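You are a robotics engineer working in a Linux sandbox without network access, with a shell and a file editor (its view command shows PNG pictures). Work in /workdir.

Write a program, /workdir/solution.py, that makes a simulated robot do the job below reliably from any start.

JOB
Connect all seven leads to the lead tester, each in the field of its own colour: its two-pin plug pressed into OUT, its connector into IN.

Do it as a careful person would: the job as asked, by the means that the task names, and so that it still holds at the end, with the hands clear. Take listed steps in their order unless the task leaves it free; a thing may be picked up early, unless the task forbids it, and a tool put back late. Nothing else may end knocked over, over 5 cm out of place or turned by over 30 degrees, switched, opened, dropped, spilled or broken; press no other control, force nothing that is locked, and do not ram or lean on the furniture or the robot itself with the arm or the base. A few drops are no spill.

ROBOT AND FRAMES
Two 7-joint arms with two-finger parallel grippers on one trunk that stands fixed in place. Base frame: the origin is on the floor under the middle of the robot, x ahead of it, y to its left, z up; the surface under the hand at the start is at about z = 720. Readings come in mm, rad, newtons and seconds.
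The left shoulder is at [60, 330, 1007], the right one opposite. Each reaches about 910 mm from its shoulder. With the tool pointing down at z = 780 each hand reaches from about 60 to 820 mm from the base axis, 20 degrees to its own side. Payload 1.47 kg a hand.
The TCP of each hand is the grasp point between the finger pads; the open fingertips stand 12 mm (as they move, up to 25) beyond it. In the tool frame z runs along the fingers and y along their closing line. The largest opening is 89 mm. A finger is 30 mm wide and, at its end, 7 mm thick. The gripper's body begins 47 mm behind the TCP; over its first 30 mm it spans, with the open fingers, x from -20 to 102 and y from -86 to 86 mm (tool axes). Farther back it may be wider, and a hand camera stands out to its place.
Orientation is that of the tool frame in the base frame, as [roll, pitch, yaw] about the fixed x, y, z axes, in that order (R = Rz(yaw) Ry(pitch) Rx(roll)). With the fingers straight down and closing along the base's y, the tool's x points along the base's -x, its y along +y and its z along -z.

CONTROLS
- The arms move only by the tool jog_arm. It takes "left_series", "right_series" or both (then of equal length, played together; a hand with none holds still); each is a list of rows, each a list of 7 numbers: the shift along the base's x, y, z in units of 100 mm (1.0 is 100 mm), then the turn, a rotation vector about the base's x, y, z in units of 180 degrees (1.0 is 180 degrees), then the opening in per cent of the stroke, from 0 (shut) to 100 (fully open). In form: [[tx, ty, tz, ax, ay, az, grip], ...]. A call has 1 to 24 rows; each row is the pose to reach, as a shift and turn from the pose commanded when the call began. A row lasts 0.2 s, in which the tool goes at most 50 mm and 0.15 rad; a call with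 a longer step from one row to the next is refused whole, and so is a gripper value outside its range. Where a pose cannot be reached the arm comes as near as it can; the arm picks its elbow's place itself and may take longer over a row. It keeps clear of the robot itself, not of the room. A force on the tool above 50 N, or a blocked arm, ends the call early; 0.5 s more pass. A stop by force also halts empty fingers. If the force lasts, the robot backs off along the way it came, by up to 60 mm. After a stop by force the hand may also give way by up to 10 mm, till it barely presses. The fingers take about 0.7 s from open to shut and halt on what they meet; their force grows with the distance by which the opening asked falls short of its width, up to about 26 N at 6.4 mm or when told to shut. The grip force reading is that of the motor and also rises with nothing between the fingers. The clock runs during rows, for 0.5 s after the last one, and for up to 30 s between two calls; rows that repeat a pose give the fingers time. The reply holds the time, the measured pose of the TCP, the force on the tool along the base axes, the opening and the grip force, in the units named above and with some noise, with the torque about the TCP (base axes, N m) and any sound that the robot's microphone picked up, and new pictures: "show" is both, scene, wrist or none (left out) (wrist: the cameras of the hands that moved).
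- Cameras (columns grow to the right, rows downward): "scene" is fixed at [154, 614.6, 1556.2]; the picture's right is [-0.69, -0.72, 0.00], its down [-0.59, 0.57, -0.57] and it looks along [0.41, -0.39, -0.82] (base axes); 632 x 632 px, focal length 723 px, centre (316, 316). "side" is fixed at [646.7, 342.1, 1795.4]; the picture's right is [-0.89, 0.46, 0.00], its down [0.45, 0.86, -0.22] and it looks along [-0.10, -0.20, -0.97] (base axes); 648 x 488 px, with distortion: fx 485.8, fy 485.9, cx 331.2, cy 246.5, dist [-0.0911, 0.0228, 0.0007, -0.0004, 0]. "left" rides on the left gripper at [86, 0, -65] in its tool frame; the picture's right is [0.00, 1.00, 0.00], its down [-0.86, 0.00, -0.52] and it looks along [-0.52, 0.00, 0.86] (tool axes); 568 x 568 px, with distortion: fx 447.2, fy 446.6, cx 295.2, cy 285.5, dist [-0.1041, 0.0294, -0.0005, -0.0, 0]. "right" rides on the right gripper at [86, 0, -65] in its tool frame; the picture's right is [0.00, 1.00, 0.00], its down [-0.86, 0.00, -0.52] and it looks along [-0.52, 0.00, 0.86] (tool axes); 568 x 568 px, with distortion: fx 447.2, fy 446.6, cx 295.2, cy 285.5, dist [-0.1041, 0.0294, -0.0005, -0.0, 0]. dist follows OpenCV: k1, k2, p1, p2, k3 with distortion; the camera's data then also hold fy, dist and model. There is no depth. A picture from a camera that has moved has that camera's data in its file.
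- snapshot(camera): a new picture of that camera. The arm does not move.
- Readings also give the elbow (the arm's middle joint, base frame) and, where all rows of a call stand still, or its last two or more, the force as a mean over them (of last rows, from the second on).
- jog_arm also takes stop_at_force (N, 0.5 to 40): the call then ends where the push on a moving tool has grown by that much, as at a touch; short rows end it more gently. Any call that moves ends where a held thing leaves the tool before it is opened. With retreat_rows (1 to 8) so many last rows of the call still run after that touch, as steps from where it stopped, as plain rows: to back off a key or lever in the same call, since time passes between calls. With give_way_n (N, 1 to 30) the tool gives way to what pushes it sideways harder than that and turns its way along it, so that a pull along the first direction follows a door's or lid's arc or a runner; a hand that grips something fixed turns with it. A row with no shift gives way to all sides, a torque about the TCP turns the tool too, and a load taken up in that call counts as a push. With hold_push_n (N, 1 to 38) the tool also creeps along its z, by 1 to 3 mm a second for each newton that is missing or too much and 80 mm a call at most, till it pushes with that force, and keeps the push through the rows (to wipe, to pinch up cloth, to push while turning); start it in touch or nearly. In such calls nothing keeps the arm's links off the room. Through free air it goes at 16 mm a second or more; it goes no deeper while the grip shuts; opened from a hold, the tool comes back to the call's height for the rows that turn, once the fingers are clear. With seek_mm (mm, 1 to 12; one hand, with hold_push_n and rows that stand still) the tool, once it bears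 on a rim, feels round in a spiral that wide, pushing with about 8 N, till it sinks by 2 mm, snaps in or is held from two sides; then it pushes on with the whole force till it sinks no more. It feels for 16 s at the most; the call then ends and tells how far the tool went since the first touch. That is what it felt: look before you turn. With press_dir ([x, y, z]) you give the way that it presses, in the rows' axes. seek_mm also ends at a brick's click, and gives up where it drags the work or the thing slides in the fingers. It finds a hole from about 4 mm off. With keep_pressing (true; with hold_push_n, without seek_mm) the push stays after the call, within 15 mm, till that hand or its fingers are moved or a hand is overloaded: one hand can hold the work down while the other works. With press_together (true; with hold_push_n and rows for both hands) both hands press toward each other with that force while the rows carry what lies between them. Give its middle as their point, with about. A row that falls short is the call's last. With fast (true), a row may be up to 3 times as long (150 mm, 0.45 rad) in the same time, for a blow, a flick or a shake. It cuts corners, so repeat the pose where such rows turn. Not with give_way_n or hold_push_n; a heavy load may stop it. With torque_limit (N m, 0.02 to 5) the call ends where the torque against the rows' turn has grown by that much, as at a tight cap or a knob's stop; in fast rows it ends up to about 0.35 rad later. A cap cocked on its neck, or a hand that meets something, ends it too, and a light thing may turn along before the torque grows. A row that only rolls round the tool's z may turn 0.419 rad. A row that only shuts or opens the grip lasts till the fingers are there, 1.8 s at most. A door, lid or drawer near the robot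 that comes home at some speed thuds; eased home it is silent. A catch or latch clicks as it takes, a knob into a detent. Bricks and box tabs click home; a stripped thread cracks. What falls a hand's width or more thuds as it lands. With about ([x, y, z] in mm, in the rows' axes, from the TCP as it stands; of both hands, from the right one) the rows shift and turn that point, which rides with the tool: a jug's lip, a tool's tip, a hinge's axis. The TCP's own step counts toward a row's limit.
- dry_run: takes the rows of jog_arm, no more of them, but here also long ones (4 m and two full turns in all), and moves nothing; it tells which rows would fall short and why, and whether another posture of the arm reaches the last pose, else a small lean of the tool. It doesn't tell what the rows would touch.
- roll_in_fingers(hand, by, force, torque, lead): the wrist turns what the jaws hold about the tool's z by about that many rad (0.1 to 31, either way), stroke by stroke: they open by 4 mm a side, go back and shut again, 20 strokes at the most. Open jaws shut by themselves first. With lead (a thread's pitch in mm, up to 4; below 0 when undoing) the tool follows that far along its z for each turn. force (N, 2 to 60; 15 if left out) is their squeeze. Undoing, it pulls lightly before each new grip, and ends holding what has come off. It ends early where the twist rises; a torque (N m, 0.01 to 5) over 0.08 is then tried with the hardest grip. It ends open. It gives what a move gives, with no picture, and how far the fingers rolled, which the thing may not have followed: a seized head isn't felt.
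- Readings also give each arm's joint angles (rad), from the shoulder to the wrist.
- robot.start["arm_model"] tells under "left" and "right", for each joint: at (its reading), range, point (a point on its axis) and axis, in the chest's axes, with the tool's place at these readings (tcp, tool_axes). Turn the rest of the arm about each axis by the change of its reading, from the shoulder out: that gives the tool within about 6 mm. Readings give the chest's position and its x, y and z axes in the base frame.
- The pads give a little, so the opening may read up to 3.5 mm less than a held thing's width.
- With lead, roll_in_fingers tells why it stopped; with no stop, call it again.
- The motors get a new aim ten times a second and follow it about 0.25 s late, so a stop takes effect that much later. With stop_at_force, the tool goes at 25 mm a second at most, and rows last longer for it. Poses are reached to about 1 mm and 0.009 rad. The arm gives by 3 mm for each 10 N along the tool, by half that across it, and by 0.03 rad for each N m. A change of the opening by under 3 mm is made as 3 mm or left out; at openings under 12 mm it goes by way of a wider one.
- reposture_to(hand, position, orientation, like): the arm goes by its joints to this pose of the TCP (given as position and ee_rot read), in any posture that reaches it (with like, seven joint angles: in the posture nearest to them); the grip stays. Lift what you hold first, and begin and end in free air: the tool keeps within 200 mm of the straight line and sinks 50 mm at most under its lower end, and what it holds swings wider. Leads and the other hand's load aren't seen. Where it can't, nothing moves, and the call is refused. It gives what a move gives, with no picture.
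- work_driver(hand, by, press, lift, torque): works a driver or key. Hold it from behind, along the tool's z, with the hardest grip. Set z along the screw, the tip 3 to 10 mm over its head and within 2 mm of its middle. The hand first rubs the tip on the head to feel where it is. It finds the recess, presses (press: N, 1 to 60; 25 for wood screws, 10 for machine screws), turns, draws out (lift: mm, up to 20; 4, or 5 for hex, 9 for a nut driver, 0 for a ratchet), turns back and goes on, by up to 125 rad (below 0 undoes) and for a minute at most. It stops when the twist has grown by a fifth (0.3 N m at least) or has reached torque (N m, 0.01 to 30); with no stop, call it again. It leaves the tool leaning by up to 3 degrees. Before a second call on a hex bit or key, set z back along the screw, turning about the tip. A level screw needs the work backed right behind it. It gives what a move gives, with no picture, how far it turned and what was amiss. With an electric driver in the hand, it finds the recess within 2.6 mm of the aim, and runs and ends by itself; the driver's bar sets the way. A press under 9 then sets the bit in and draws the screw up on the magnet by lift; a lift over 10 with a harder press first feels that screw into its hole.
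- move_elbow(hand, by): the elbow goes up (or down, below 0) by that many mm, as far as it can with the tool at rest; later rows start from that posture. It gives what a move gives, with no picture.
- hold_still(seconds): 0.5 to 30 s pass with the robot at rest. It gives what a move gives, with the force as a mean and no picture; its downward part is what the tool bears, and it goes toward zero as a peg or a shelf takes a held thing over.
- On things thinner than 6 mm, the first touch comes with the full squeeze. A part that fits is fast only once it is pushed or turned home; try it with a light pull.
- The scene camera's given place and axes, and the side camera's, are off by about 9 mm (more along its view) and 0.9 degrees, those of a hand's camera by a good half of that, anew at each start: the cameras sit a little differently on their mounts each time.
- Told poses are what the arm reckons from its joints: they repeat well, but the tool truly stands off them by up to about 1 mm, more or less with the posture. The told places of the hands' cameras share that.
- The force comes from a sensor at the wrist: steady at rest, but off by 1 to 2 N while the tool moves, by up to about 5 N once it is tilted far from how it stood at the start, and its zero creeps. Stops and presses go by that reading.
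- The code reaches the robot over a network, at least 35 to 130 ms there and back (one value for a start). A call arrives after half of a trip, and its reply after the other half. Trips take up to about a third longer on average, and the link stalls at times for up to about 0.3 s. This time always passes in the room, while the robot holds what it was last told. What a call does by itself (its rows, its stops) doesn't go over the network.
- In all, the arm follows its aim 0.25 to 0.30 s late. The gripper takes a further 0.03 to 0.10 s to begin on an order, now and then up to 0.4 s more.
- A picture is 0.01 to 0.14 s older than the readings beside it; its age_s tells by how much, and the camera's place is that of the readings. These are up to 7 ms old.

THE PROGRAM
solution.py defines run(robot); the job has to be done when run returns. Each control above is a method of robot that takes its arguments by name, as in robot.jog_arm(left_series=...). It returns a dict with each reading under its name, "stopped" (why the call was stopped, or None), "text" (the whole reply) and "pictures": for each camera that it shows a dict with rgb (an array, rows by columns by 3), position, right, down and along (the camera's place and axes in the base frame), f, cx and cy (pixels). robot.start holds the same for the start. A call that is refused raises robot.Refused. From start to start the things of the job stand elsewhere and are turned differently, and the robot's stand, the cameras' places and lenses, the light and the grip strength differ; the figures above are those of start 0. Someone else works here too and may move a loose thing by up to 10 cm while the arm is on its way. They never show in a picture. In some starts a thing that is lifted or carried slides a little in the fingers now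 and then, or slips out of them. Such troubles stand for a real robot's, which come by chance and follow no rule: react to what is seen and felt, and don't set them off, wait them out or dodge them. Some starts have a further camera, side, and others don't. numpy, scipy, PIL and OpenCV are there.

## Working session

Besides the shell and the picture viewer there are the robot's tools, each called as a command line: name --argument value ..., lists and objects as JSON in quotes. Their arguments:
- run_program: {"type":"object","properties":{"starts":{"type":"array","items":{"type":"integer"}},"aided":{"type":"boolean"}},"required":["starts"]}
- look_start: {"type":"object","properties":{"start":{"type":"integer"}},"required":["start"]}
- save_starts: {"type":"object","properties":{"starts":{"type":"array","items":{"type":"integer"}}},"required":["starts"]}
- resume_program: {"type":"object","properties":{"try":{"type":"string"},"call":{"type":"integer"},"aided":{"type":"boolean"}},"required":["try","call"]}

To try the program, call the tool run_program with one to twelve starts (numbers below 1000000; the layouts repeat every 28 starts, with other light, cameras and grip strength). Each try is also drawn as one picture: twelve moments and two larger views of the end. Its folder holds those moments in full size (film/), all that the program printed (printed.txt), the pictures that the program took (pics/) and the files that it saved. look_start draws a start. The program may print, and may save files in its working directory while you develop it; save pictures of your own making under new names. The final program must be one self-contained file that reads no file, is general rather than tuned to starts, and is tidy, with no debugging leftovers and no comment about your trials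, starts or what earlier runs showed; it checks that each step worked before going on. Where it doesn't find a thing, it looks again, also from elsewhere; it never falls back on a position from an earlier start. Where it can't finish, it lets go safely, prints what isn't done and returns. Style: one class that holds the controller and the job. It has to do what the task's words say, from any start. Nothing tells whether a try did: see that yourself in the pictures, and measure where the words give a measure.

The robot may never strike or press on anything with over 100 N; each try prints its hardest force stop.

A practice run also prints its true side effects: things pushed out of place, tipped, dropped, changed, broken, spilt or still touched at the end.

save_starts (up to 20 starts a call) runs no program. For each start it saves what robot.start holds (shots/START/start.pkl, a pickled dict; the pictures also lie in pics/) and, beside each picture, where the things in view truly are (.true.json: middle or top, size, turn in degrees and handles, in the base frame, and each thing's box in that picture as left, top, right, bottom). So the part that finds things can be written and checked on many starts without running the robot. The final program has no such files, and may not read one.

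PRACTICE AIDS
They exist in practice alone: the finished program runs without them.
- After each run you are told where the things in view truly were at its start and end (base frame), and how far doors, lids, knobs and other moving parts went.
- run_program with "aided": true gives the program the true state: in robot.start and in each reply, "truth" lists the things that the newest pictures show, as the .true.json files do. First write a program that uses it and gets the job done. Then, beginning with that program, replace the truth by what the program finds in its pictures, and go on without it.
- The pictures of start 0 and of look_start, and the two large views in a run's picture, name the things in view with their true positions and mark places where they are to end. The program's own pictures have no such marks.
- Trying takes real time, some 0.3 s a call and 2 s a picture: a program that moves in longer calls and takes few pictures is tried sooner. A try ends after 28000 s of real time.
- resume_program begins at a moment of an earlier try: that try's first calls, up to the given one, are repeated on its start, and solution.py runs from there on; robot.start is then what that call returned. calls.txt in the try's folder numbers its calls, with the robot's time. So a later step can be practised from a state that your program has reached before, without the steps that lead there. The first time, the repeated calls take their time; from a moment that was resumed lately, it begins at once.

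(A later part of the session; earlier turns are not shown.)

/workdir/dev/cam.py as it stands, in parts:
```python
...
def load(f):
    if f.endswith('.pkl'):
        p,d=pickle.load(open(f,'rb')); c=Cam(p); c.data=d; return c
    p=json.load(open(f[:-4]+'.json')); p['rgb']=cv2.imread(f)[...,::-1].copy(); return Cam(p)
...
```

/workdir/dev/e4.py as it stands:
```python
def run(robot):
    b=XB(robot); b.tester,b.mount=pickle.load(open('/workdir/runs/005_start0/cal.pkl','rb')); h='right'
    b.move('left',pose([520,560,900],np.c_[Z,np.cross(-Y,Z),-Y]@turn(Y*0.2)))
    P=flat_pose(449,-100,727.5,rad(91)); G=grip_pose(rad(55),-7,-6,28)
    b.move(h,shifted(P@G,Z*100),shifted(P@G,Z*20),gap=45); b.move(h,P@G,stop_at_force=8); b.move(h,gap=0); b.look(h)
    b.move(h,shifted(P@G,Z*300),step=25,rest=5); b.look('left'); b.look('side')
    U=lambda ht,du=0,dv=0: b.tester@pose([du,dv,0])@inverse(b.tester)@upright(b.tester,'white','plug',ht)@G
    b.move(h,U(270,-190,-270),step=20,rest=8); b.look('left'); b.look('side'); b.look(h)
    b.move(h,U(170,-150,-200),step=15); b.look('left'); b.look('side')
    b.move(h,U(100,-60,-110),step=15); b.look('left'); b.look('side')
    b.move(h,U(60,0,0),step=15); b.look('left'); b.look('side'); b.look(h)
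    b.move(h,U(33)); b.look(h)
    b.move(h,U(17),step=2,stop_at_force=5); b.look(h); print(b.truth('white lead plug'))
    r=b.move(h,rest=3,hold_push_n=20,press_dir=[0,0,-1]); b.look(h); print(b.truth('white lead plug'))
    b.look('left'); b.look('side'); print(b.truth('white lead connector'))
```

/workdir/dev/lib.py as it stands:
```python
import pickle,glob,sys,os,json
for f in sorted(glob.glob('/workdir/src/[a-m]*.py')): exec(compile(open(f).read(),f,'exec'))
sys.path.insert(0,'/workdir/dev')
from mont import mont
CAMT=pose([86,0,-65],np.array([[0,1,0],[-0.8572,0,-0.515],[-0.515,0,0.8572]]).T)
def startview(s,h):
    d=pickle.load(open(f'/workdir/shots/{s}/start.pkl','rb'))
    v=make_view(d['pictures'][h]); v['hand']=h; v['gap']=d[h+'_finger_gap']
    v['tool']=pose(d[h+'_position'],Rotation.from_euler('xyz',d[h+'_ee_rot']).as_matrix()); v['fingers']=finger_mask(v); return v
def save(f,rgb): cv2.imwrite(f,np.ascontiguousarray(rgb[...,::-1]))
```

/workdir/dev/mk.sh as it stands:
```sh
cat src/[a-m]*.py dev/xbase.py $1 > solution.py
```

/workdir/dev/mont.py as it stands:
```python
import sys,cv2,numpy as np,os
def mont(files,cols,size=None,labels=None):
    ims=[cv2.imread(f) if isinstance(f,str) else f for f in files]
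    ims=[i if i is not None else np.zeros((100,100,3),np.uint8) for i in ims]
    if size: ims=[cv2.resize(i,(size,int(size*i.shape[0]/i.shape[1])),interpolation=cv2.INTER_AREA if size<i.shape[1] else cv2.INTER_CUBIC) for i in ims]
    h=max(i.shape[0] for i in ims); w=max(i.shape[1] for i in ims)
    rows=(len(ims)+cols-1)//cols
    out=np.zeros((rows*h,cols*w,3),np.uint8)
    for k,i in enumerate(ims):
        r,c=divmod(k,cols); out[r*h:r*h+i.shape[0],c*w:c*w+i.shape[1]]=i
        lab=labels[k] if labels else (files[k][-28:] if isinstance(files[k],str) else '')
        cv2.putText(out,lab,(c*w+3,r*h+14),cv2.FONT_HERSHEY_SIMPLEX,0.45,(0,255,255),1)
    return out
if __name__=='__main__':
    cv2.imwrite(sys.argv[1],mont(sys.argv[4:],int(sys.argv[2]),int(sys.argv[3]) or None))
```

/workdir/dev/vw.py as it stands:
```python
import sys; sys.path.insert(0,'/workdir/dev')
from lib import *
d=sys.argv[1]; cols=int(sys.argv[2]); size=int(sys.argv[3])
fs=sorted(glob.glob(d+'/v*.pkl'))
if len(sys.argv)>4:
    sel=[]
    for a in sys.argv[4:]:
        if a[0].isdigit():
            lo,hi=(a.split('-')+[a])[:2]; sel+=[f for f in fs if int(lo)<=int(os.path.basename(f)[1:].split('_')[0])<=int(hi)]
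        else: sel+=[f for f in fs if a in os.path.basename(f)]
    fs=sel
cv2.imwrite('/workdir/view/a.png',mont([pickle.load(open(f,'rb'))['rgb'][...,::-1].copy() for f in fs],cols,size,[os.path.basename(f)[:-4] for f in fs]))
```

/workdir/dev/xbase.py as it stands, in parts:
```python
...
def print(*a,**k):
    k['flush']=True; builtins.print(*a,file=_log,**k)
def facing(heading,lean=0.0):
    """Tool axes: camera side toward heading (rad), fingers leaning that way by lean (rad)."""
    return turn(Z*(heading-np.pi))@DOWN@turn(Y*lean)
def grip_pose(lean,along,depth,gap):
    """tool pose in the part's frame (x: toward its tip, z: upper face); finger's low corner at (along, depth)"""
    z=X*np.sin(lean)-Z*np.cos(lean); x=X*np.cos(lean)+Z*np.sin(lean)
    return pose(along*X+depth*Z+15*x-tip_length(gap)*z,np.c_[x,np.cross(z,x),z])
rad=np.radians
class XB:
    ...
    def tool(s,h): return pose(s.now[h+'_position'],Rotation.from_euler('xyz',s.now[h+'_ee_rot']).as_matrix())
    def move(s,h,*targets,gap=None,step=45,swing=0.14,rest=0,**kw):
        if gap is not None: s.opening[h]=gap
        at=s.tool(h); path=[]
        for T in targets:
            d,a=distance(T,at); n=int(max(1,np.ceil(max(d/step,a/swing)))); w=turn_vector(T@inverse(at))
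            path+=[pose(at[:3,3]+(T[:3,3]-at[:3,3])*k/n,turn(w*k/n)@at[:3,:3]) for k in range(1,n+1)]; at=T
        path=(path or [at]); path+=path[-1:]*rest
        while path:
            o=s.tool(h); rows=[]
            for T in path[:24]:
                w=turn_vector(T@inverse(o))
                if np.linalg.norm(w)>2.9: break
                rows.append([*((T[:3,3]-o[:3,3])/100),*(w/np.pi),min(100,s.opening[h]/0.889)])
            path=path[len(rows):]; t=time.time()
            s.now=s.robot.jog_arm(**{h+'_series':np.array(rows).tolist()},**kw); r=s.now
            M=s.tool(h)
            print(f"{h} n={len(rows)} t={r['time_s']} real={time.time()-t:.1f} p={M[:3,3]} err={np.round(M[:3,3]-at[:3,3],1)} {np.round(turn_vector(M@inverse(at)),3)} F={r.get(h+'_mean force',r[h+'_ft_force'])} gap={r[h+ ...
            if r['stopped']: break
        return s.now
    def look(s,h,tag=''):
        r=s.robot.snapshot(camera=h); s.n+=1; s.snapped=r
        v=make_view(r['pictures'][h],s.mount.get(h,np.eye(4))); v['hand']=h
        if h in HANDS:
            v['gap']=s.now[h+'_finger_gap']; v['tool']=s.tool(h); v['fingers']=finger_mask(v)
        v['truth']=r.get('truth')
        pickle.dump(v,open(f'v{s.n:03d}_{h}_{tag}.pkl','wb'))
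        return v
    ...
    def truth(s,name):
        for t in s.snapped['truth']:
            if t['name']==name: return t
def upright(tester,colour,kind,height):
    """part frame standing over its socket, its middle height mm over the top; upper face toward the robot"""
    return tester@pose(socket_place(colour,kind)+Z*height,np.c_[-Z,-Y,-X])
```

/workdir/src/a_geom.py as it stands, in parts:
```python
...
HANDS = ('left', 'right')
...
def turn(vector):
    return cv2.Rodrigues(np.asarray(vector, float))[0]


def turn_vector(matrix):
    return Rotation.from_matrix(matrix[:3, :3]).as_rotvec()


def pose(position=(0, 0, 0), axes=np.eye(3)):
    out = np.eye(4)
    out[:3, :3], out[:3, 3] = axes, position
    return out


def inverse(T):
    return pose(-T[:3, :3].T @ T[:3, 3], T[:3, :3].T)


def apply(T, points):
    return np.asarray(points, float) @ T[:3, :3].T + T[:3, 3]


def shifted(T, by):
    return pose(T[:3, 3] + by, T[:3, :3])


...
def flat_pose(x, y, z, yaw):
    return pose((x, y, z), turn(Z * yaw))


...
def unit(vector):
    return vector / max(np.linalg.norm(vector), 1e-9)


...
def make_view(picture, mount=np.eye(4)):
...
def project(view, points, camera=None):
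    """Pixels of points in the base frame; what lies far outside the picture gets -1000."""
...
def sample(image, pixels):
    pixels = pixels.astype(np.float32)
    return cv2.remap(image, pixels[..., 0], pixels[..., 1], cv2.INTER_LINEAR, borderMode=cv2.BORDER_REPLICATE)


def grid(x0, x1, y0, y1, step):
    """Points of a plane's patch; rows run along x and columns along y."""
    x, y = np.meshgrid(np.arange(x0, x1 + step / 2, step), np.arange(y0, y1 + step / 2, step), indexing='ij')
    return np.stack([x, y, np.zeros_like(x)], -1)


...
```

```bash
cd /workdir; d=$(ls -d runs/* | tail -1); echo $d; cut -c1-260 $d/log.txt; python3 dev/vw.py $d 5 384
```

```text
runs/006_start0
left n=16 t=3.1 real=0.8 p=[484.8 454.8 959. ] err=[ -35.2 -105.2   59. ] [ 0.414 -0.414 -0.341] F=[-0.3, -0.3, 0.1] gap=88.9 q=[ 1.84 -1.03 -2.1   1.4   0.2   1.92 -2.41] stopped in row 13 (left hand): the arm was blocked; the commanded pose is now the measur
right n=15 t=6.7 real=0.9 p=[ 450.2 -119.   768.1] err=[ 0.9 -0.3  0.1] [-0.002  0.001  0.   ] F=[1.4, -0.5, -2.5] gap=45.2 q=[-0.11  0.42  0.25  2.36  1.36  0.88 -2.66]  
right n=1 t=8.1 real=0.5 p=[ 448.3 -118.   747.9] err=[-1.   0.7 -0.1] [ 0.     0.001 -0.001] F=[2.0, -0.2, -2.8] gap=45.2 q=[-0.11  0.48  0.25  2.34  1.39  0.86 -2.72]  
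right n=1 t=9.6 real=0.5 p=[ 448.4 -118.1  748. ] err=[ 0.1 -0.1  0.1] [-0.002 -0.     0.001] F=[1.76, -0.21, -2.72] gap=28.1 q=[-0.11  0.48  0.25  2.34  1.39  0.86 -2.72]  
right n=17 t=13.7 real=2.5 p=[ 449.5 -119.3 1048. ] err=[ 0.2 -0.6  0. ] [ 0.003 -0.004 -0.001] F=[1.8, -0.1, -2.88] gap=28.1 q=[-0.14 -0.24  0.2   2.29  1.07  1.3  -1.98]  
right n=24 t=19.2 real=3.2 p=[ 409.8 -108.3 1064. ] err=[-0.5  0.2 -0.1] [-0.001  0.002 -0.001] F=[0.96, -1.27, -1.83] gap=28.1 q=[ 0.09 -0.71  0.51  2.54  0.15  0.67 -2.82]  
right n=9 t=22.0 real=1.8 p=[438.6 -32.7 964. ] err=[ 0.6  0.  -0.1] [ 0.001  0.    -0.   ] F=[0.7, -1.3, -1.7] gap=28.1 q=[-0.21 -0.39  0.95  2.52 -0.07  0.34 -2.47]  
right n=10 t=24.7 real=2.0 p=[512.1  70.4 893.7] err=[ 0.5 -0.7 -0.4] [-0.    -0.002 -0.003] F=[0.7, -1.3, -1.3] gap=28.1 q=[-1.46 -0.47  2.21  2.12 -0.08  0.25 -2.35]  
right n=9 t=27.2 real=2.0 p=[551.1 190.1 854.1] err=[-1.2  0.5 -0. ] [-0.001 -0.004 -0.001] F=[0.6, -1.5, -1.6] gap=28.1 q=[-1.72 -0.83  2.47  1.58  0.06  0.42 -2.33]  
right n=1 t=28.2 real=0.7 p=[552.4 190.3 828.4] err=[0.1 0.7 1.3] [0.003 0.002 0.004] F=[0.4, -1.3, -1.8] gap=28.1 q=[-1.75 -0.87  2.49  1.58  0.08  0.37 -2.33]  
right n=9 t=30.1 real=1.4 p=[552.  191.1 820.3] err=[-0.3  1.5  9.2] [0.007 0.003 0.007] F=[0.6, 0.7, -2.2] gap=28.1 q=[-1.75 -0.88  2.5   1.58  0.08  0.35 -2.33] stopped in row 6 (right hand): the force on the tool changed by as much as was asked; the command
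{'name': 'white lead plug', 'centre': [573.0, 192.0, 798.0], 'size': [29.0, 15.0, 54.0], 'yaw': 100.0, 'tilt': 1, 'foot_top_z': [771.0, 825.0]}
right n=4 t=31.6 real=1.3 p=[551.9 191.4 812.1] err=[-0.1  0.3 -8.2] [-0.002 -0.009 -0.003] F=[-4.49, -2.5, 7.32] gap=28.1 q=[-1.75 -0.91  2.5   1.58  0.08  0.34 -2.32]  
{'name': 'white lead plug', 'centre': [573.0, 193.0, 790.0], 'size': [29.0, 15.0, 54.0], 'yaw': 100.0, 'tilt': 1, 'foot_top_z': [763.0, 817.0]}
{'name': 'white lead connector', 'centre': [559.0, -88.0, 740.0], 'size': [21.0, 14.0, 52.0], 'yaw': 178.0, 'tilt': 47, 'foot_top_z': [717.0, 763.0]}
```

View /workdir/view/a.png

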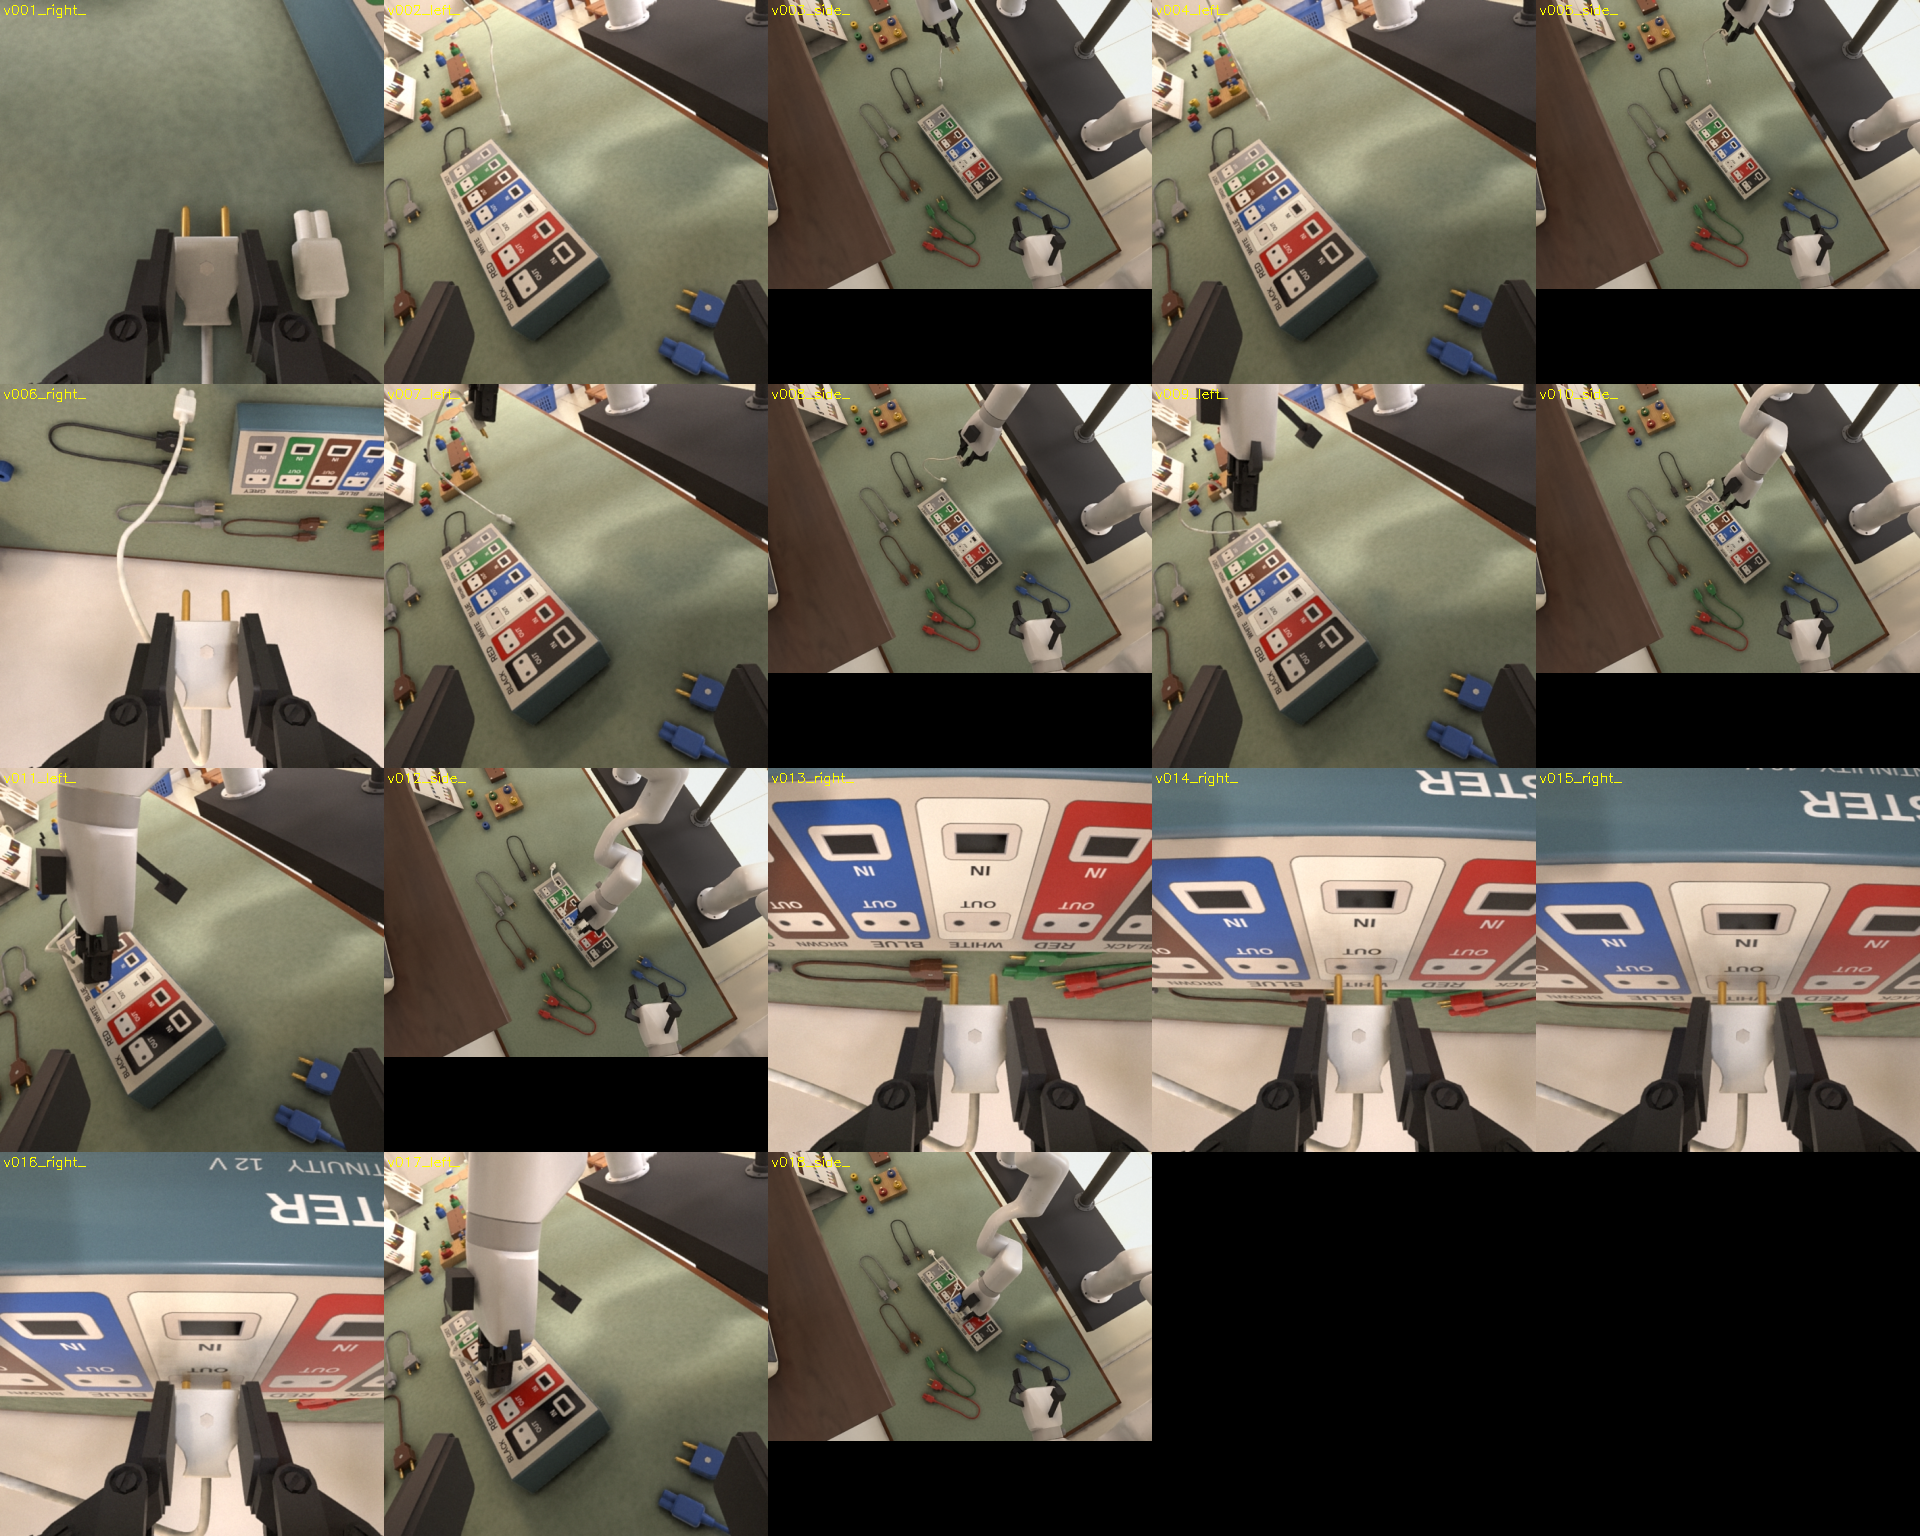

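```bash
cd /workdir; cat > src/c_arm.py <<'E'

# ---------------------------------------------------------------- the arms

def arm_chain(start, hand):
    """The arm's joints and tool in the base frame, at the joint readings 'at'."""
    model = start['arm_model'][hand]
    chest = pose(start['chest position'], np.array(start['chest axes'], float).T)
    axes = np.array([unit(chest[:3, :3] @ a) for a in np.array(model['axis'], float)])
    cross = np.array([np.cross(np.eye(3), a) for a in axes])
    return {'at': np.array(model['at']), 'range': np.array(model['range']), 'axes': axes,
            'cross': cross, 'square': cross @ cross, 'points': apply(chest, model['point']),
            'tool': chest @ pose(model['tcp'], np.array(model['tool_axes'], float).T)}


def arm_at(chain, joints):
    """Tool pose, and a point on and the direction of each joint's axis."""
    change = (joints - chain['at'])[:, None, None]
    turns = np.eye(3) + np.sin(change) * chain['cross'] + (1 - np.cos(change)) * chain['square']
    R, t, points, axes = np.eye(3), np.zeros(3), [], []
    for point, axis, own in zip(chain['points'], chain['axes'], turns):
        points.append(R @ point + t)
        axes.append(R @ axis)
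        R = R @ own
        t = points[-1] - R @ point
    return pose(t, R) @ chain['tool'], np.array(points), np.array(axes)

E
cat > dev/t2.py <<'E'
import sys,re; sys.path.insert(0,'dev')
from lib import *
st=pickle.load(open('shots/0/start.pkl','rb'))
seqs=[]
for f in ['runs/003_start0/printed.txt','runs/004_start0/printed.txt','runs/005_start0/printed.txt','runs/005_start4/printed.txt','runs/006_start0/log.txt']:
    s=pickle.load(open('shots/%s/start.pkl'%re.search(r'start(\d+)',f).group(1),'rb'))
    last={h:np.array(s[h+'_joint angles']) for h in HANDS}
    for l in open(f):
        m=re.match(r'(?:go )?(left|right) n=(\d+).*q=\[(.*?)\]',l)
        if m:
            q=np.array([float(x) for x in m.group(3).replace(',',' ').split()]); h=m.group(1)
            if int(m.group(2))>3 and 'blocked' not in l: seqs.append((h,int(m.group(2)),last[h],q))
            last[h]=q
ch={h:arm_chain(st,h) for h in HANDS}
def follow(c,q,T1,n,W=np.ones(7)):
    T0=arm_at(c,q)[0]; w=turn_vector(T1@inverse(T0))
    for k in range(1,2*n+1):
        T=pose(T0[:3,3]+(T1[:3,3]-T0[:3,3])*k/n/2,turn(w*k/n/2)@T0[:3,:3])
        for it in range(3):
            M,P,A=arm_at(c,q); J=np.vstack([np.cross(A,M[:3,3]-P).T/1000,A.T])
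            e=np.r_[(T[:3,3]-M[:3,3])/1000,turn_vector(T@inverse(M))]
            q=q+W*(J.T@np.linalg.solve((J*W)@J.T+1e-5*np.eye(6),e))
    return q
np.set_printoptions(precision=2,suppress=True,linewidth=200)
for h,n,q0,q1 in seqs:
    c=ch[h]; T1,P1,_=arm_at(c,q1); q=follow(c,q0,T1,n); P=arm_at(c,q)[1]
    print(h,n,q0,q1,q-q1,'elbow',P1[3].round(),(P[3]-P1[3]).round())
E
python3 dev/t2.py | cut -c1-220
```

```text
left 5 [ 1.15 -0.52 -0.63  2.06 -0.3   1.51 -2.54] [ 0.94 -0.78 -0.84  2.18 -0.55  1.54 -2.85] [ 0. -0. -0. -0. -0.  0.  0.] elbow [ -15.  500. 1240.] [ 0.  0. -0.]
right 4 [ 0.1   0.07  0.38  1.81 -0.03  1.27 -2.65] [ 0.41  0.63  0.43  1.11 -0.25  1.45 -2.35] [ 0. -0. -0.  0.  0. -0. -0.] elbow [ 246. -226. 1215.] [-0.  0.  0.]
right 4 [ 0.41  0.63  0.43  1.11 -0.25  1.45 -2.35] [ 0.49  0.96  0.41  0.54 -0.22  1.8  -2.42] [ 0. -0. -0.  0.  0. -0. -0.] elbow [ 287. -185. 1134.] [-0.  0.  0.]
right 4 [ 0.34  0.66  0.47  1.39 -0.17  1.28 -2.34] [ 0.48  0.46  0.29  1.86 -0.63  0.66 -1.94] [ 0.01 -0.   -0.01  0.    0.   -0.   -0.  ] elbow [ 208. -235. 1247.] [-0.  1.  0.]
right 6 [ 0.48  0.46  0.29  1.86 -0.63  0.66 -1.94] [ 0.09  0.05  0.48  2.41  0.1   0.84 -2.64] [ 0.01 -0.   -0.01 -0.    0.    0.   -0.  ] elbow [ 119. -300. 1297.] [-0.  0.  0.]
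right 12 [ 0.09  0.05  0.48  2.41  0.1   0.84 -2.64] [ 0.07  0.12  0.41  2.42  0.69  0.51 -1.68] [-0.  0.  0.  0. -0. -0.  0.] elbow [ 142. -303. 1292.] [ 0. -0. -0.]
right 4 [ 0.04  0.16  0.43  2.51  0.84  0.41 -1.87] [ 0.01 -0.21  0.38  2.43  0.64  0.84 -1.6 ] [-0.01 -0.    0.01 -0.    0.    0.   -0.  ] elbow [  47. -311. 1304.] [-0.  1. -0.]
left 5 [ 1.15 -0.52 -0.63  2.06 -0.3   1.51 -2.54] [ 0.94 -0.78 -0.84  2.18 -0.55  1.54 -2.85] [ 0. -0. -0. -0. -0.  0.  0.] elbow [ -15.  500. 1240.] [ 0.  0. -0.]
right 13 [ 0.1   0.07  0.38  1.81 -0.03  1.27 -2.65] [-0.11  0.11  0.23  2.43  1.25  1.   -2.4 ] [-0.01  0.    0.01  0.   -0.   -0.    0.  ] elbow [ 145. -327. 1292.] [ 0. -0. -0.]
right 5 [-0.1   0.48  0.24  2.34  1.39  0.86 -2.72] [-0.11  0.17  0.24  2.42  1.27  0.97 -2.46] [ 0. -0. -0. -0.  0.  0. -0.] elbow [ 160. -328. 1287.] [-0.  0.  0.]
right 16 [-0.11  0.17  0.24  2.42  1.27  0.97 -2.46] [ 0.65  0.18  0.21  2.28 -1.18  0.44 -1.43] [ 0.02 -0.   -0.02  0.    0.   -0.   -0.  ] elbow [ 136. -258. 1286.] [-1.  1.  0.]
right 10 [ 0.65  0.18  0.21  2.28 -1.18  0.44 -1.43] [ 0.68  0.71  0.27  1.49 -0.96  0.68 -1.77] [ 0.   -0.   -0.01  0.    0.   -0.   -0.  ] elbow [ 229. -174. 1196.] [-1.  0.  0.]
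right 8 [ 0.72  0.79  0.21  1.49 -1.03  0.61 -1.67] [ 0.72  0.79  0.21  1.49 -1.04  0.61 -1.67] [ 0. -0. -0.  0.  0. -0. -0.] elbow [ 237. -161. 1176.] [-0.  0.  0.]
left 15 [ 0.94 -0.78 -0.84  2.18 -0.55  1.54 -2.85] [ 1.86 -1.31 -2.15  1.52  0.38  1.52 -2.12] [ 0.02  0.03 -0.04 -0.    0.04  0.01 -0.03] elbow [ 185.  596. 1055.] [ 4. -4.  7.]
right 5 [ 0.8   0.79  0.12  1.54 -1.19  0.56 -1.48] [ 0.81  0.62  0.15  1.68 -1.16  0.61 -1.47] [ 0. -0. -0.  0.  0. -0. -0.] elbow [ 201. -169. 1214.] [-0.  0.  0.]
right 7 [ 0.81  0.62  0.15  1.68 -1.16  0.61 -1.47] [ 0.2  -0.05  0.33  2.15  0.02  1.03 -2.62] [ 0.  0. -0.  0. -0. -0.  0.] elbow [  91. -306. 1302.] [ 0. -0.  0.]
left 5 [ 1.17 -0.47 -0.6   2.05 -0.26  1.49 -2.49] [ 0.86 -1.01 -0.66  2.43 -0.55  1.61 -2.7 ] [ 0. -0. -0. -0. -0.  0.  0.] elbow [ -63.  522. 1198.] [ 0.  1. -0.]
right 7 [ 0.15 -0.23  0.4   1.91  0.09  1.44 -2.61] [ 0.38 -0.79 -0.39  2.46 -0.28  1.44 -3.01] [-0.41  0.07  0.29  0.01  0.21 -0.05 -0.23] elbow [ -94. -413. 1248.] [-0. 82. 14.]
left 7 [ 0.86 -1.01 -0.66  2.43 -0.55  1.61 -2.7 ] [ 1.18  0.22 -1.01  1.92  0.21  1.12 -3.06] [ 0.23  0.16 -0.3  -0.01  0.2   0.05 -0.14] elbow [ 136.  263. 1287.] [ -6. -45. -13.]
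left 5 [ 1.18  0.22 -1.01  1.92  0.21  1.12 -3.06] [ 0.87 -0.17 -0.71  2.61 -1.34  0.19 -1.72] [ 0.01 -0.   -0.01 -0.   -0.    0.    0.  ] elbow [  79.  360. 1302.] [ 0.  0. -0.]
left 7 [ 0.87 -0.17 -0.71  2.61 -1.34  0.19 -1.72] [ 0.35  0.71 -0.25  1.29  0.2   1.51 -3.06] [ 0.26  0.09 -0.43 -0.02  0.27  0.07 -0.15] elbow [ 280.  264. 1196.] [ -5. -44. -15.]
left 8 [ 0.35  0.71 -0.25  1.29  0.2   1.51 -3.06] [ 0.28  0.49 -0.39  1.67  0.56  1.33 -2.41] [ 0.  0. -0. -0.  0.  0. -0.] elbow [ 239.  299. 1243.] [ 0. -0. -0.]
left 6 [ 0.28  0.49 -0.39  1.67  0.56  1.33 -2.41] [ 0.06  0.38 -0.39  2.14  1.13  1.19 -2.47] [ 0.02  0.   -0.02 -0.    0.01  0.01 -0.  ] elbow [ 215.  341. 1261.] [ 1. -2. -0.]
left 14 [ 0.08  0.2  -0.41  2.13  1.    1.25 -2.29] [ 0.31 -0.78 -0.35  2.46 -0.25  1.43 -3.05] [-0.15  0.03  0.11  0.    0.08 -0.02 -0.09] elbow [ -98.  399. 1250.] [ -1. -31.   6.]
right 12 [ 0.38 -0.79 -0.39  2.46 -0.28  1.44 -3.01] [ 0.78  0.69 -0.19  1.1   0.12  1.36 -2.53] [-0.06 -0.01  0.1   0.   -0.07 -0.    0.03] elbow [ 228. -178. 1200.] [ 5. -7.  1.]
right 5 [ 0.78  0.69 -0.19  1.1   0.12  1.36 -2.53] [ 1.32  0.4  -0.56  2.   -0.58  0.43 -1.82] [-0.03 -0.01  0.03 -0.   -0.02  0.01  0.01] elbow [ 126. -186. 1259.] [ 2. -2.  1.]
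right 7 [ 1.32  0.4  -0.56  2.   -0.58  0.43 -1.82] [ 0.61  1.23 -0.07  0.34  0.16  1.69 -2.55] [ 0.01 -0.07 -0.03  0.14  0.02 -0.06 -0.01] elbow [ 303. -165. 1055.] [-5. -1. 21.]
right 8 [ 0.61  1.23 -0.07  0.34  0.16  1.69 -2.55] [ 0.43  0.74 -0.02  1.27  0.48  1.22 -1.86] [-0.01  0.97  0.14 -1.76 -0.14  0.73  0.3 ] elbow [ 275. -232. 1188.] [  41.   23. -273.]
right 6 [ 0.43  0.74 -0.02  1.27  0.48  1.22 -1.86] [ 0.21  0.44  0.18  2.06  1.4   0.66 -2.22] [ 0.01 -0.   -0.01 -0.    0.    0.   -0.  ] elbow [ 226. -285. 1250.] [-0.  1.  0.]
right 14 [ 0.21  0.27  0.16  2.07  1.25  0.72 -1.99] [ 0.3  -0.77 -0.35  2.46 -0.24  1.43 -3.06] [-0.3   0.05  0.21  0.01  0.15 -0.03 -0.17] elbow [ -96. -397. 1252.] [ 1. 60. 10.]
left 5 [ 0.67 -0.39 -0.22  2.06 -0.08  1.46 -2.66] [ 0.57 -0.86 -0.52  2.45 -0.38  1.49 -2.9 ] [-0.1   0.04  0.06  0.01  0.06 -0.03 -0.06] elbow [ -88.  456. 1233.] [ -4. -23.   8.]
right 4 [ 1.35 -0.64 -0.78  2.15 -0.44  1.49 -2.42] [ 1.52 -0.3  -0.76  1.9  -0.21  1.47 -2.34] [ 0.03 -0.01 -0.02 -0.   -0.01  0.    0.01] elbow [  94. -382. 1298.] [ 2. -2. -1.]
right 7 [ 1.52 -0.3  -0.76  1.9  -0.21  1.47 -2.34] [ 1.04 -1.13 -0.72  2.41 -0.65  1.71 -2.57] [-0.01  0.01  0.    0.    0.   -0.   -0.01] elbow [ -36. -561. 1168.] [-1.  1.  1.]
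left 10 [ 0.57 -0.86 -0.52  2.45 -0.38  1.49 -2.9 ] [ 0.81  0.45 -0.44  1.52  0.2   1.22 -2.8 ] [ 0.03  0.01 -0.04 -0.    0.02  0.   -0.01] elbow [ 194.  222. 1250.] [-1. -4. -1.]
left 5 [ 0.81  0.45 -0.44  1.52  0.2   1.22 -2.8 ] [ 1.35  0.19 -0.84  2.32 -0.78  0.23 -1.86] [-0.06 -0.01  0.06 -0.   -0.03  0.01  0.02] elbow [ 118.  251. 1288.] [2. 4. 1.]
left 7 [ 1.35  0.19 -0.84  2.32 -0.78  0.23 -1.86] [ 0.43  1.16 -0.22  0.48  0.3   1.8  -2.8 ] [ 0.01 -0.01 -0.03  0.01  0.03 -0.   -0.01] elbow [ 327.  220. 1077.] [-1. -1.  2.]
left 8 [ 0.43  1.16 -0.22  0.48  0.3   1.8  -2.8 ] [ 0.45  0.66 -0.36  1.42  0.64  1.33 -2.17] [-0.01 -0.    0.01  0.   -0.   -0.    0.  ] elbow [ 265.  252. 1208.] [0. 1. 0.]
left 6 [ 0.45  0.66 -0.36  1.42  0.64  1.33 -2.17] [ 0.33  0.42 -0.31  2.09  1.34  1.   -2.34] [-0.01 -0.    0.01  0.   -0.   -0.    0.  ] elbow [ 221.  292. 1254.] [0. 1. 0.]
left 14 [ 0.34  0.24 -0.33  2.09  1.19  1.04 -2.14] [ 0.39 -0.79 -0.4   2.46 -0.29  1.44 -3.  ] [-0.13  0.03  0.09  0.    0.07 -0.02 -0.07] elbow [ -93.  415. 1248.] [ -2. -27.   7.]
right 10 [ 1.04 -1.13 -0.72  2.41 -0.65  1.71 -2.57] [ 2.81 -0.72 -2.03  1.47 -0.65  1.36 -2.32] [ 0.02  0.02 -0.04  0.    0.03 -0.01 -0.02] elbow [ 275. -354. 1212.] [-3.  4.  4.]
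right 5 [ 2.81 -0.72 -2.03  1.47 -0.65  1.36 -2.32] [ 2.68 -0.28 -2.13  2.24 -1.3   0.52 -1.58] [-0.01 -0.01  0.01 -0.   -0.01  0.01  0.  ] elbow [ 176. -338. 1281.] [ 1. -1. -0.]
right 7 [ 2.68 -0.28 -2.13  2.24 -1.3   0.52 -1.58] [ 3.07 -1.28 -1.76  0.83 -1.08  1.8  -2.38] [ 0.08  0.19 -0.47  0.03  0.43 -0.16 -0.11] elbow [ 347. -299. 1082.] [-12.  13.  32.]
right 8 [ 3.07 -1.28 -1.76  0.83 -1.08  1.8  -2.38] [ 2.54 -1.34 -1.61  1.34 -0.91  1.5  -1.37] [ 0.    0.04 -0.04  0.    0.05 -0.03 -0.02] elbow [ 325. -448. 1072.] [-2.  1.  8.]
right 6 [ 2.54 -1.34 -1.61  1.34 -0.91  1.5  -1.37] [ 1.92 -1.6  -1.7   2.07 -1.06  0.78 -0.83] [ 0.    0.01 -0.    0.    0.01 -0.   -0.  ] elbow [ 209. -587.  992.] [0. 0. 1.]
right 14 [ 1.91 -1.51 -1.55  2.08 -0.95  0.86 -0.76] [ 1.48 -1.5  -0.73  2.34 -0.86  2.08 -2.22] [ 0. -0.  0. -0. -0.  0.  0.] elbow [  69. -621. 1067.] [ 0. -0. -0.]
right 15 [ 0.1   0.07  0.38  1.81 -0.03  1.27 -2.65] [-0.11  0.42  0.25  2.36  1.36  0.88 -2.66] [-0.06  0.01  0.07  0.   -0.02 -0.02  0.01] elbow [ 227. -335. 1254.] [ 1. -7. -1.]
right 17 [-0.11  0.48  0.25  2.34  1.39  0.86 -2.72] [-0.14 -0.24  0.2   2.29  1.07  1.3  -1.98] [-0.01 -0.    0.01 -0.    0.    0.   -0.  ] elbow [  42. -317. 1304.] [-0.  1. -0.]
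right 24 [-0.14 -0.24  0.2   2.29  1.07  1.3  -1.98] [ 0.09 -0.71  0.51  2.54  0.15  0.67 -2.82] [-0.04 -0.01  0.03 -0.    0.04  0.   -0.03] elbow [ -98. -318. 1259.] [-4.  7. -3.]
right 9 [ 0.09 -0.71  0.51  2.54  0.15  0.67 -2.82] [-0.21 -0.39  0.95  2.52 -0.07  0.34 -2.47] [-0.02 -0.01  0.02  0.    0.04 -0.   -0.03] elbow [ -12. -271. 1290.] [-3.  3. -1.]
right 10 [-0.21 -0.39  0.95  2.52 -0.07  0.34 -2.47] [-1.46 -0.47  2.21  2.12 -0.08  0.25 -2.35] [-0.01  0.    0.01 -0.   -0.01  0.    0.01] elbow [  84. -166. 1254.] [ 1. -1.  0.]
right 9 [-1.46 -0.47  2.21  2.12 -0.08  0.25 -2.35] [-1.72 -0.83  2.47  1.58  0.06  0.42 -2.33] [ 0.   -0.   -0.   -0.    0.01  0.   -0.  ] elbow [ 129.  -94. 1174.] [-1.  0. -0.]
right 9 [-1.75 -0.87  2.49  1.58  0.08  0.37 -2.33] [-1.75 -0.88  2.5   1.58  0.08  0.35 -2.33] [ 0. -0. -0. -0.  0.  0. -0.] elbow [ 136.  -87. 1161.] [-0.  0. -0.]
right 4 [-1.75 -0.88  2.5   1.58  0.08  0.35 -2.33] [-1.75 -0.91  2.5   1.58  0.08  0.34 -2.32] [ 0. -0. -0. -0.  0.  0. -0.] elbow [ 137.  -82. 1154.] [-0.  0. -0.]
```

```bash
cd /workdir; cat > dev/t3.py <<'E'
import sys,re; sys.path.insert(0,'dev')
from lib import *
T,mount=pickle.load(open('runs/005_start0/cal.pkl','rb'))
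def ortho(v,F,x0,x1,z0,z1,s,ax):
    g=grid(z0,z1,x0,x1,1/s); P=g[...,:1]*Z+g[...,1:2]*ax
    im=sample(v['rgb'],project(v,apply(F,P))).copy()
    for k in range(-400,400,20):
        x=int((k-x0)*s); y=int((k-z0)*s)
        c=(255,255,0) if k%100 else (255,0,0)
        im[:,x:x+1]=im[:,x:x+1]*0.6+np.array(c)*0.4 if 0<=x<im.shape[1] else im[:,x:x+1]
        if 0<=y<im.shape[0]: im[y]=im[y]*0.6+np.array(c)*0.4
        cv2.putText(im,str(k),(x-10,12),0,0.35,(0,0,255),1); cv2.putText(im,str(k),(0,y+4),0,0.35,(0,0,255),1)
    return im
pic,d=pickle.load(open('runs/004_start0/p019_left_hand.pkl','rb'))
v=make_view(pic,mount['left']); F=pose([549.7,189.4,805.8],Rotation.from_euler('xyz',[-3.128,0.707,-2.974]).as_matrix())
a=ortho(v,F,-120,130,-220,40,3,X)
st=pickle.load(open('shots/0/start.pkl','rb')); c=arm_chain(st,'right')
v=make_view(pickle.load(open('runs/004_start0/p023_scene_.pkl','rb'))[0]); 
v=pickle.load(open('runs/006_start0/v017_left_.pkl','rb')); F=arm_at(c,np.array([-1.75,-0.91,2.5,1.58,0.08,0.34,-2.32]))[0]; F[:3,3]=[551.9,191.4,812.1]
b=ortho(v,F,-120,130,-220,40,3,X)
v=make_view(pickle.load(open('runs/004_start0/p009_scene_.pkl','rb'))[0]) if os.path.exists('runs/004_start0/p009_scene_.pkl') else None
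f=sorted(glob.glob('runs/004_start0/p*scene*.pkl'))[0]; v=make_view(pickle.load(open(f,'rb'))[0])
F=arm_at(c,np.array([-0.096, 0.48, 0.237, 2.342, 1.388, 0.862, -2.716]))[0]
e=ortho(v,F,-120,130,-220,40,3,Y)
save('view/a.png',np.hstack([a,b,e]))
# shelf front edge from side cameras
for s in (0,1,2,4,7,8,15,18):
    p=pickle.load(open(f'shots/{s}/start.pkl','rb'))['pictures']['side']; v=make_view(p)
    g=grid(700,1150,0,40,2)+Z*720; im=sample(v['rgb'],project(v,g)).astype(float).mean(1)
    k=np.argmax((im[:,0]>im[:,1])&(np.arange(len(im))>45)&np.roll(im[:,0]>im[:,1],-8)&np.roll(im[:,0]>im[:,1],-4))
    g=grid(150,330,-480,-440,1)+Z*720; im=sample(v['rgb'],project(v,g)).astype(float)
    print(s,p['position'],700+2*k)
E
python3 dev/t3.py
```

```text
0 [ 646.7  342.1 1795.4] 792
1 [ 638.5   28.  2148.6] 870
2 [ 714.4  300.3 1749.5] 794
4 [ 683.   191.9 1757.3] 816
7 [ 738.6  430.  2071.1] 792
8 [ 682.6  285.  1767.8] 872
15 [ 632.4 -301.8 2096.2] 876
18 [ 729.9  411.2 2101. ] 792
```

View /workdir/view/a.png

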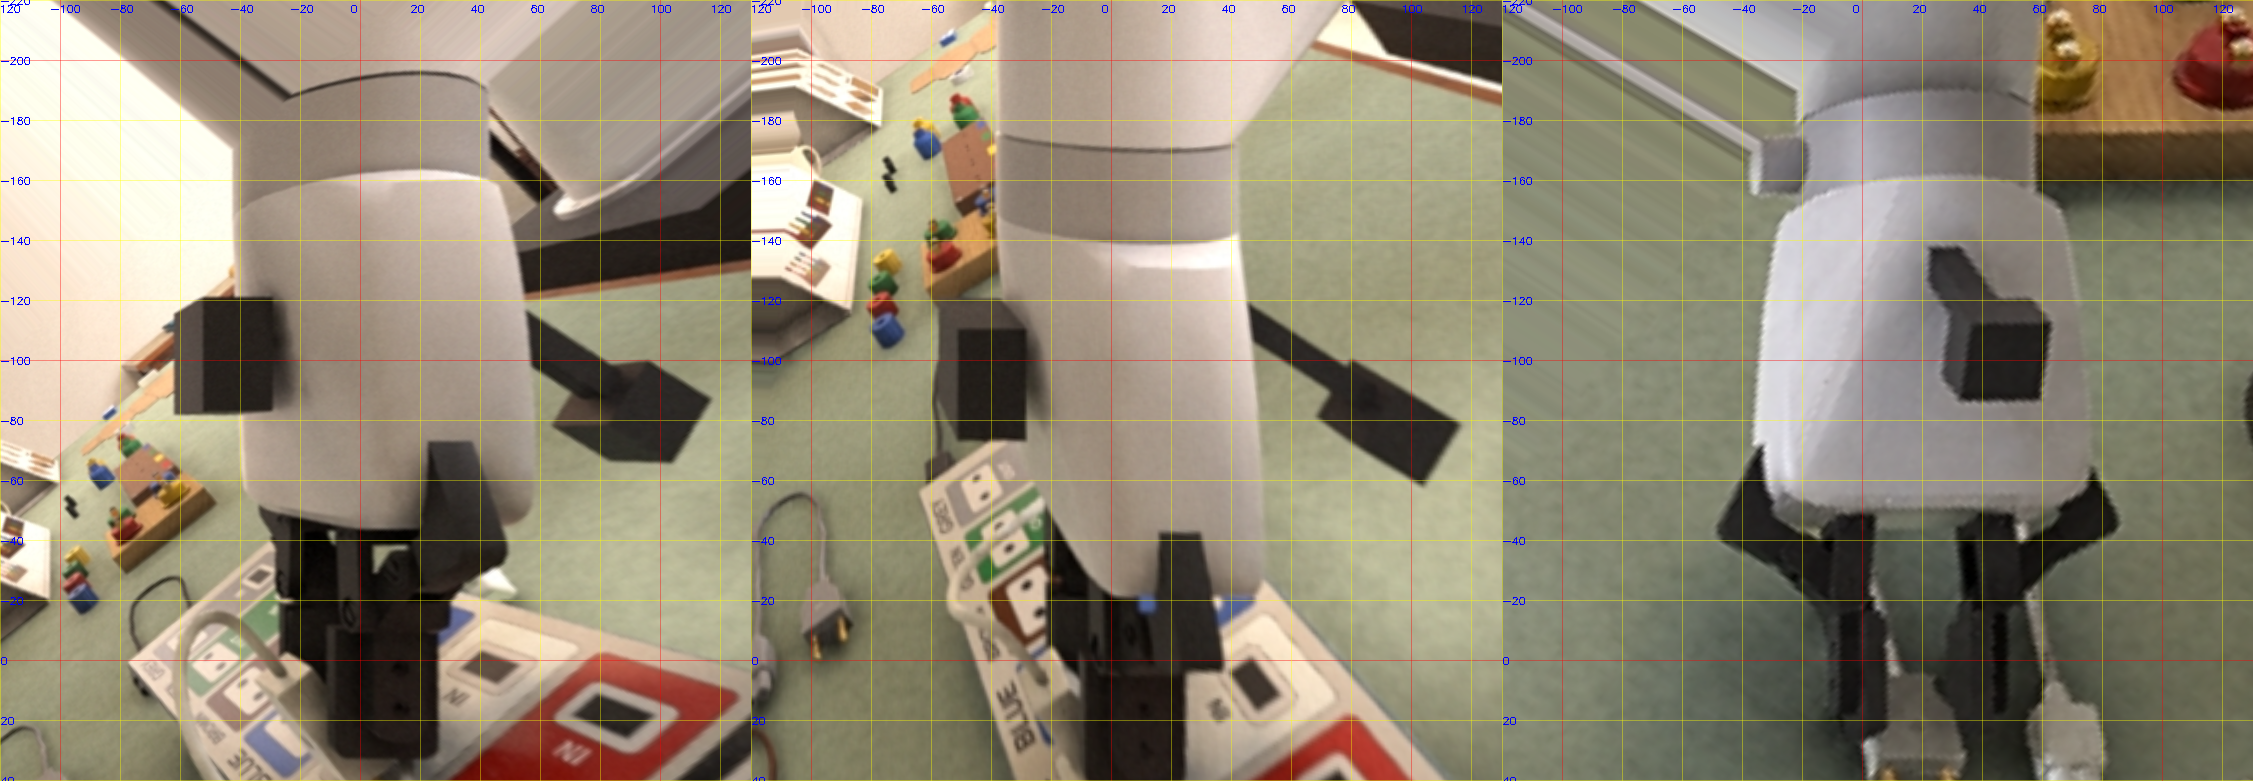

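```bash
cd /workdir; cat >> dev/xbase.py <<'E'
def flatpart(t,toward):
    a=rad(t['yaw']+90); d=np.array([np.cos(a),np.sin(a),0])
    if d@toward<0: a+=np.pi
    return flat_pose(t['centre'][0],t['centre'][1],727.3,a)
def xpick(b,h,P,G,gap):
    b.move(h,shifted(P@G,Z*120),gap=gap); b.look(h,'pre'); b.move(h,shifted(P@G,Z*20)); b.move(h,P@G,stop_at_force=8); b.move(h,gap=0); b.look(h,'grip')
def xinsert(b,h,U,name,home):
    b.move(h,U(home+22)); b.move(h,U(home+20)); b.look(h,'hover')
    b.move(h,U(home+5),step=2,stop_at_force=5); b.look(h,'touch'); print(b.truth(name))
    for k in range(2):
        r=b.move(h,rest=10,hold_push_n=25,press_dir=[0,0,-1]); b.look(h,'push'); print(b.truth(name)); print([l for l in r['text'].split('\n') if not l.startswith(('left','right','chest'))])
    b.move(h,gap=38); T=b.tool(h)
    b.move(h,shifted(T,-T[:3,2]*70),step=15); b.look(h,'back')
E
cat > dev/e5.py <<'E'
def run(robot):
    b=XB(robot); b.tester,b.mount=pickle.load(open('/workdir/runs/005_start0/cal.pkl','rb')); h='right'
    b.move('left',pose([430,500,930],facing(rad(270),rad(-10))))
    P=flat_pose(449,-100,727.5,rad(91)); G=grip_pose(rad(55),-7,-6,28)
    xpick(b,h,P,G,45)
    U=lambda ht,du=0,dv=0: b.tester@pose([du,dv,0])@inverse(b.tester)@upright(b.tester,'white','plug',ht)@G
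    b.move(h,shifted(P@G,Z*60),shifted(P@G,[-130,0,90]),shifted(P@G,[-160,0,90]),shifted(P@G,[-150,100,90]),step=20); b.look('side')
    b.move(h,U(70,-150,-130),step=20); b.look('left'); b.look('side')
    b.move(h,U(50,0,0),step=15); b.look('left'); b.look('side')
    xinsert(b,h,U,'white lead plug',11)
    b.move(h,shifted(b.tool(h),[-50,-50,80])); b.look('left'); b.look('side'); print(b.truth('white lead connector'))
E
sh dev/mk.sh dev/e5.py
cat > dev/last.sh <<'E'
d=$(ls -dt runs/* | head -1); echo $d; cut -c1-${W:-230} $d/log.txt | grep -v "${X:-xxxx}" | tail -${N:-100}; python3 dev/vw.py $d "$@"
E
```

```text
(no output)
```

run_program --starts '[0]' --aided true

```text
start 0: the program ran to its end; ended at 37 s after 30 calls; force stops 0; side effects: none; picture: runs/007_start0/film.png
truly, at the start (base frame, mm): black lead middle [629.0, -224.0, 723.0]; black lead plug middle [604.0, -115.0, 727.0], turned 0.0 degrees; black lead connector middle [656.0, -117.0, 727.0], turned 0.0 degrees; red lead middle [720.0, 462.0, 723.0]; red lead plug middle [767.0, 360.0, 727.0], turned -142.0 degrees; red lead connector middle [806.0, 393.0, 727.0], turned -142.0 degrees; white lead middle [477.0, -208.0, 723.0]; white lead plug middle [449.0, -100.0, 727.0], turned 1.0 degrees; white lead connector middle [501.0, -101.0, 727.0], turned 1.0 degrees; blue lead middle [368.0, 503.0, 723.0]; blue lead plug middle [403.0, 397.0, 727.0], turned -148.0 degrees; blue lead connector middle [447.0, 426.0, 727.0], turned -148.0 degrees; brown lead middle [802.0, 78.0, 723.0]; brown lead plug middle [758.0, 181.0, 727.0], turned 10.0 degrees; brown lead connector middle [809.0, 188.0, 727.0], turned 10.0 degrees; green lead middle [695.0, 386.0, 723.0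]
truly, at the end (base frame, mm): black lead middle [629.0, -224.0, 723.0]; black lead plug middle [604.0, -115.0, 727.0], turned 0.0 degrees; black lead connector middle [656.0, -117.0, 727.0], turned 0.0 degrees; red lead middle [720.0, 462.0, 723.0]; red lead plug middle [767.0, 360.0, 727.0], turned -142.0 degrees; red lead connector middle [806.0, 393.0, 727.0], turned -142.0 degrees; white lead middle [546.0, 81.0, 836.0]; white lead plug middle [573.0, 193.0, 785.0], turned 100.0 degrees; white lead connector middle [511.0, -43.0, 744.0], turned -110.0 degrees; blue lead middle [368.0, 503.0, 723.0]; blue lead plug middle [403.0, 397.0, 727.0], turned -148.0 degrees; blue lead connector middle [447.0, 426.0, 727.0], turned -148.0 degrees; brown lead middle [802.0, 78.0, 723.0]; brown lead plug middle [758.0, 181.0, 727.0], turned 10.0 degrees; brown lead connector middle [809.0, 188.0, 727.0], turned 10.0 degrees; green lead middle [695.0, 386.0, 723.0]
```

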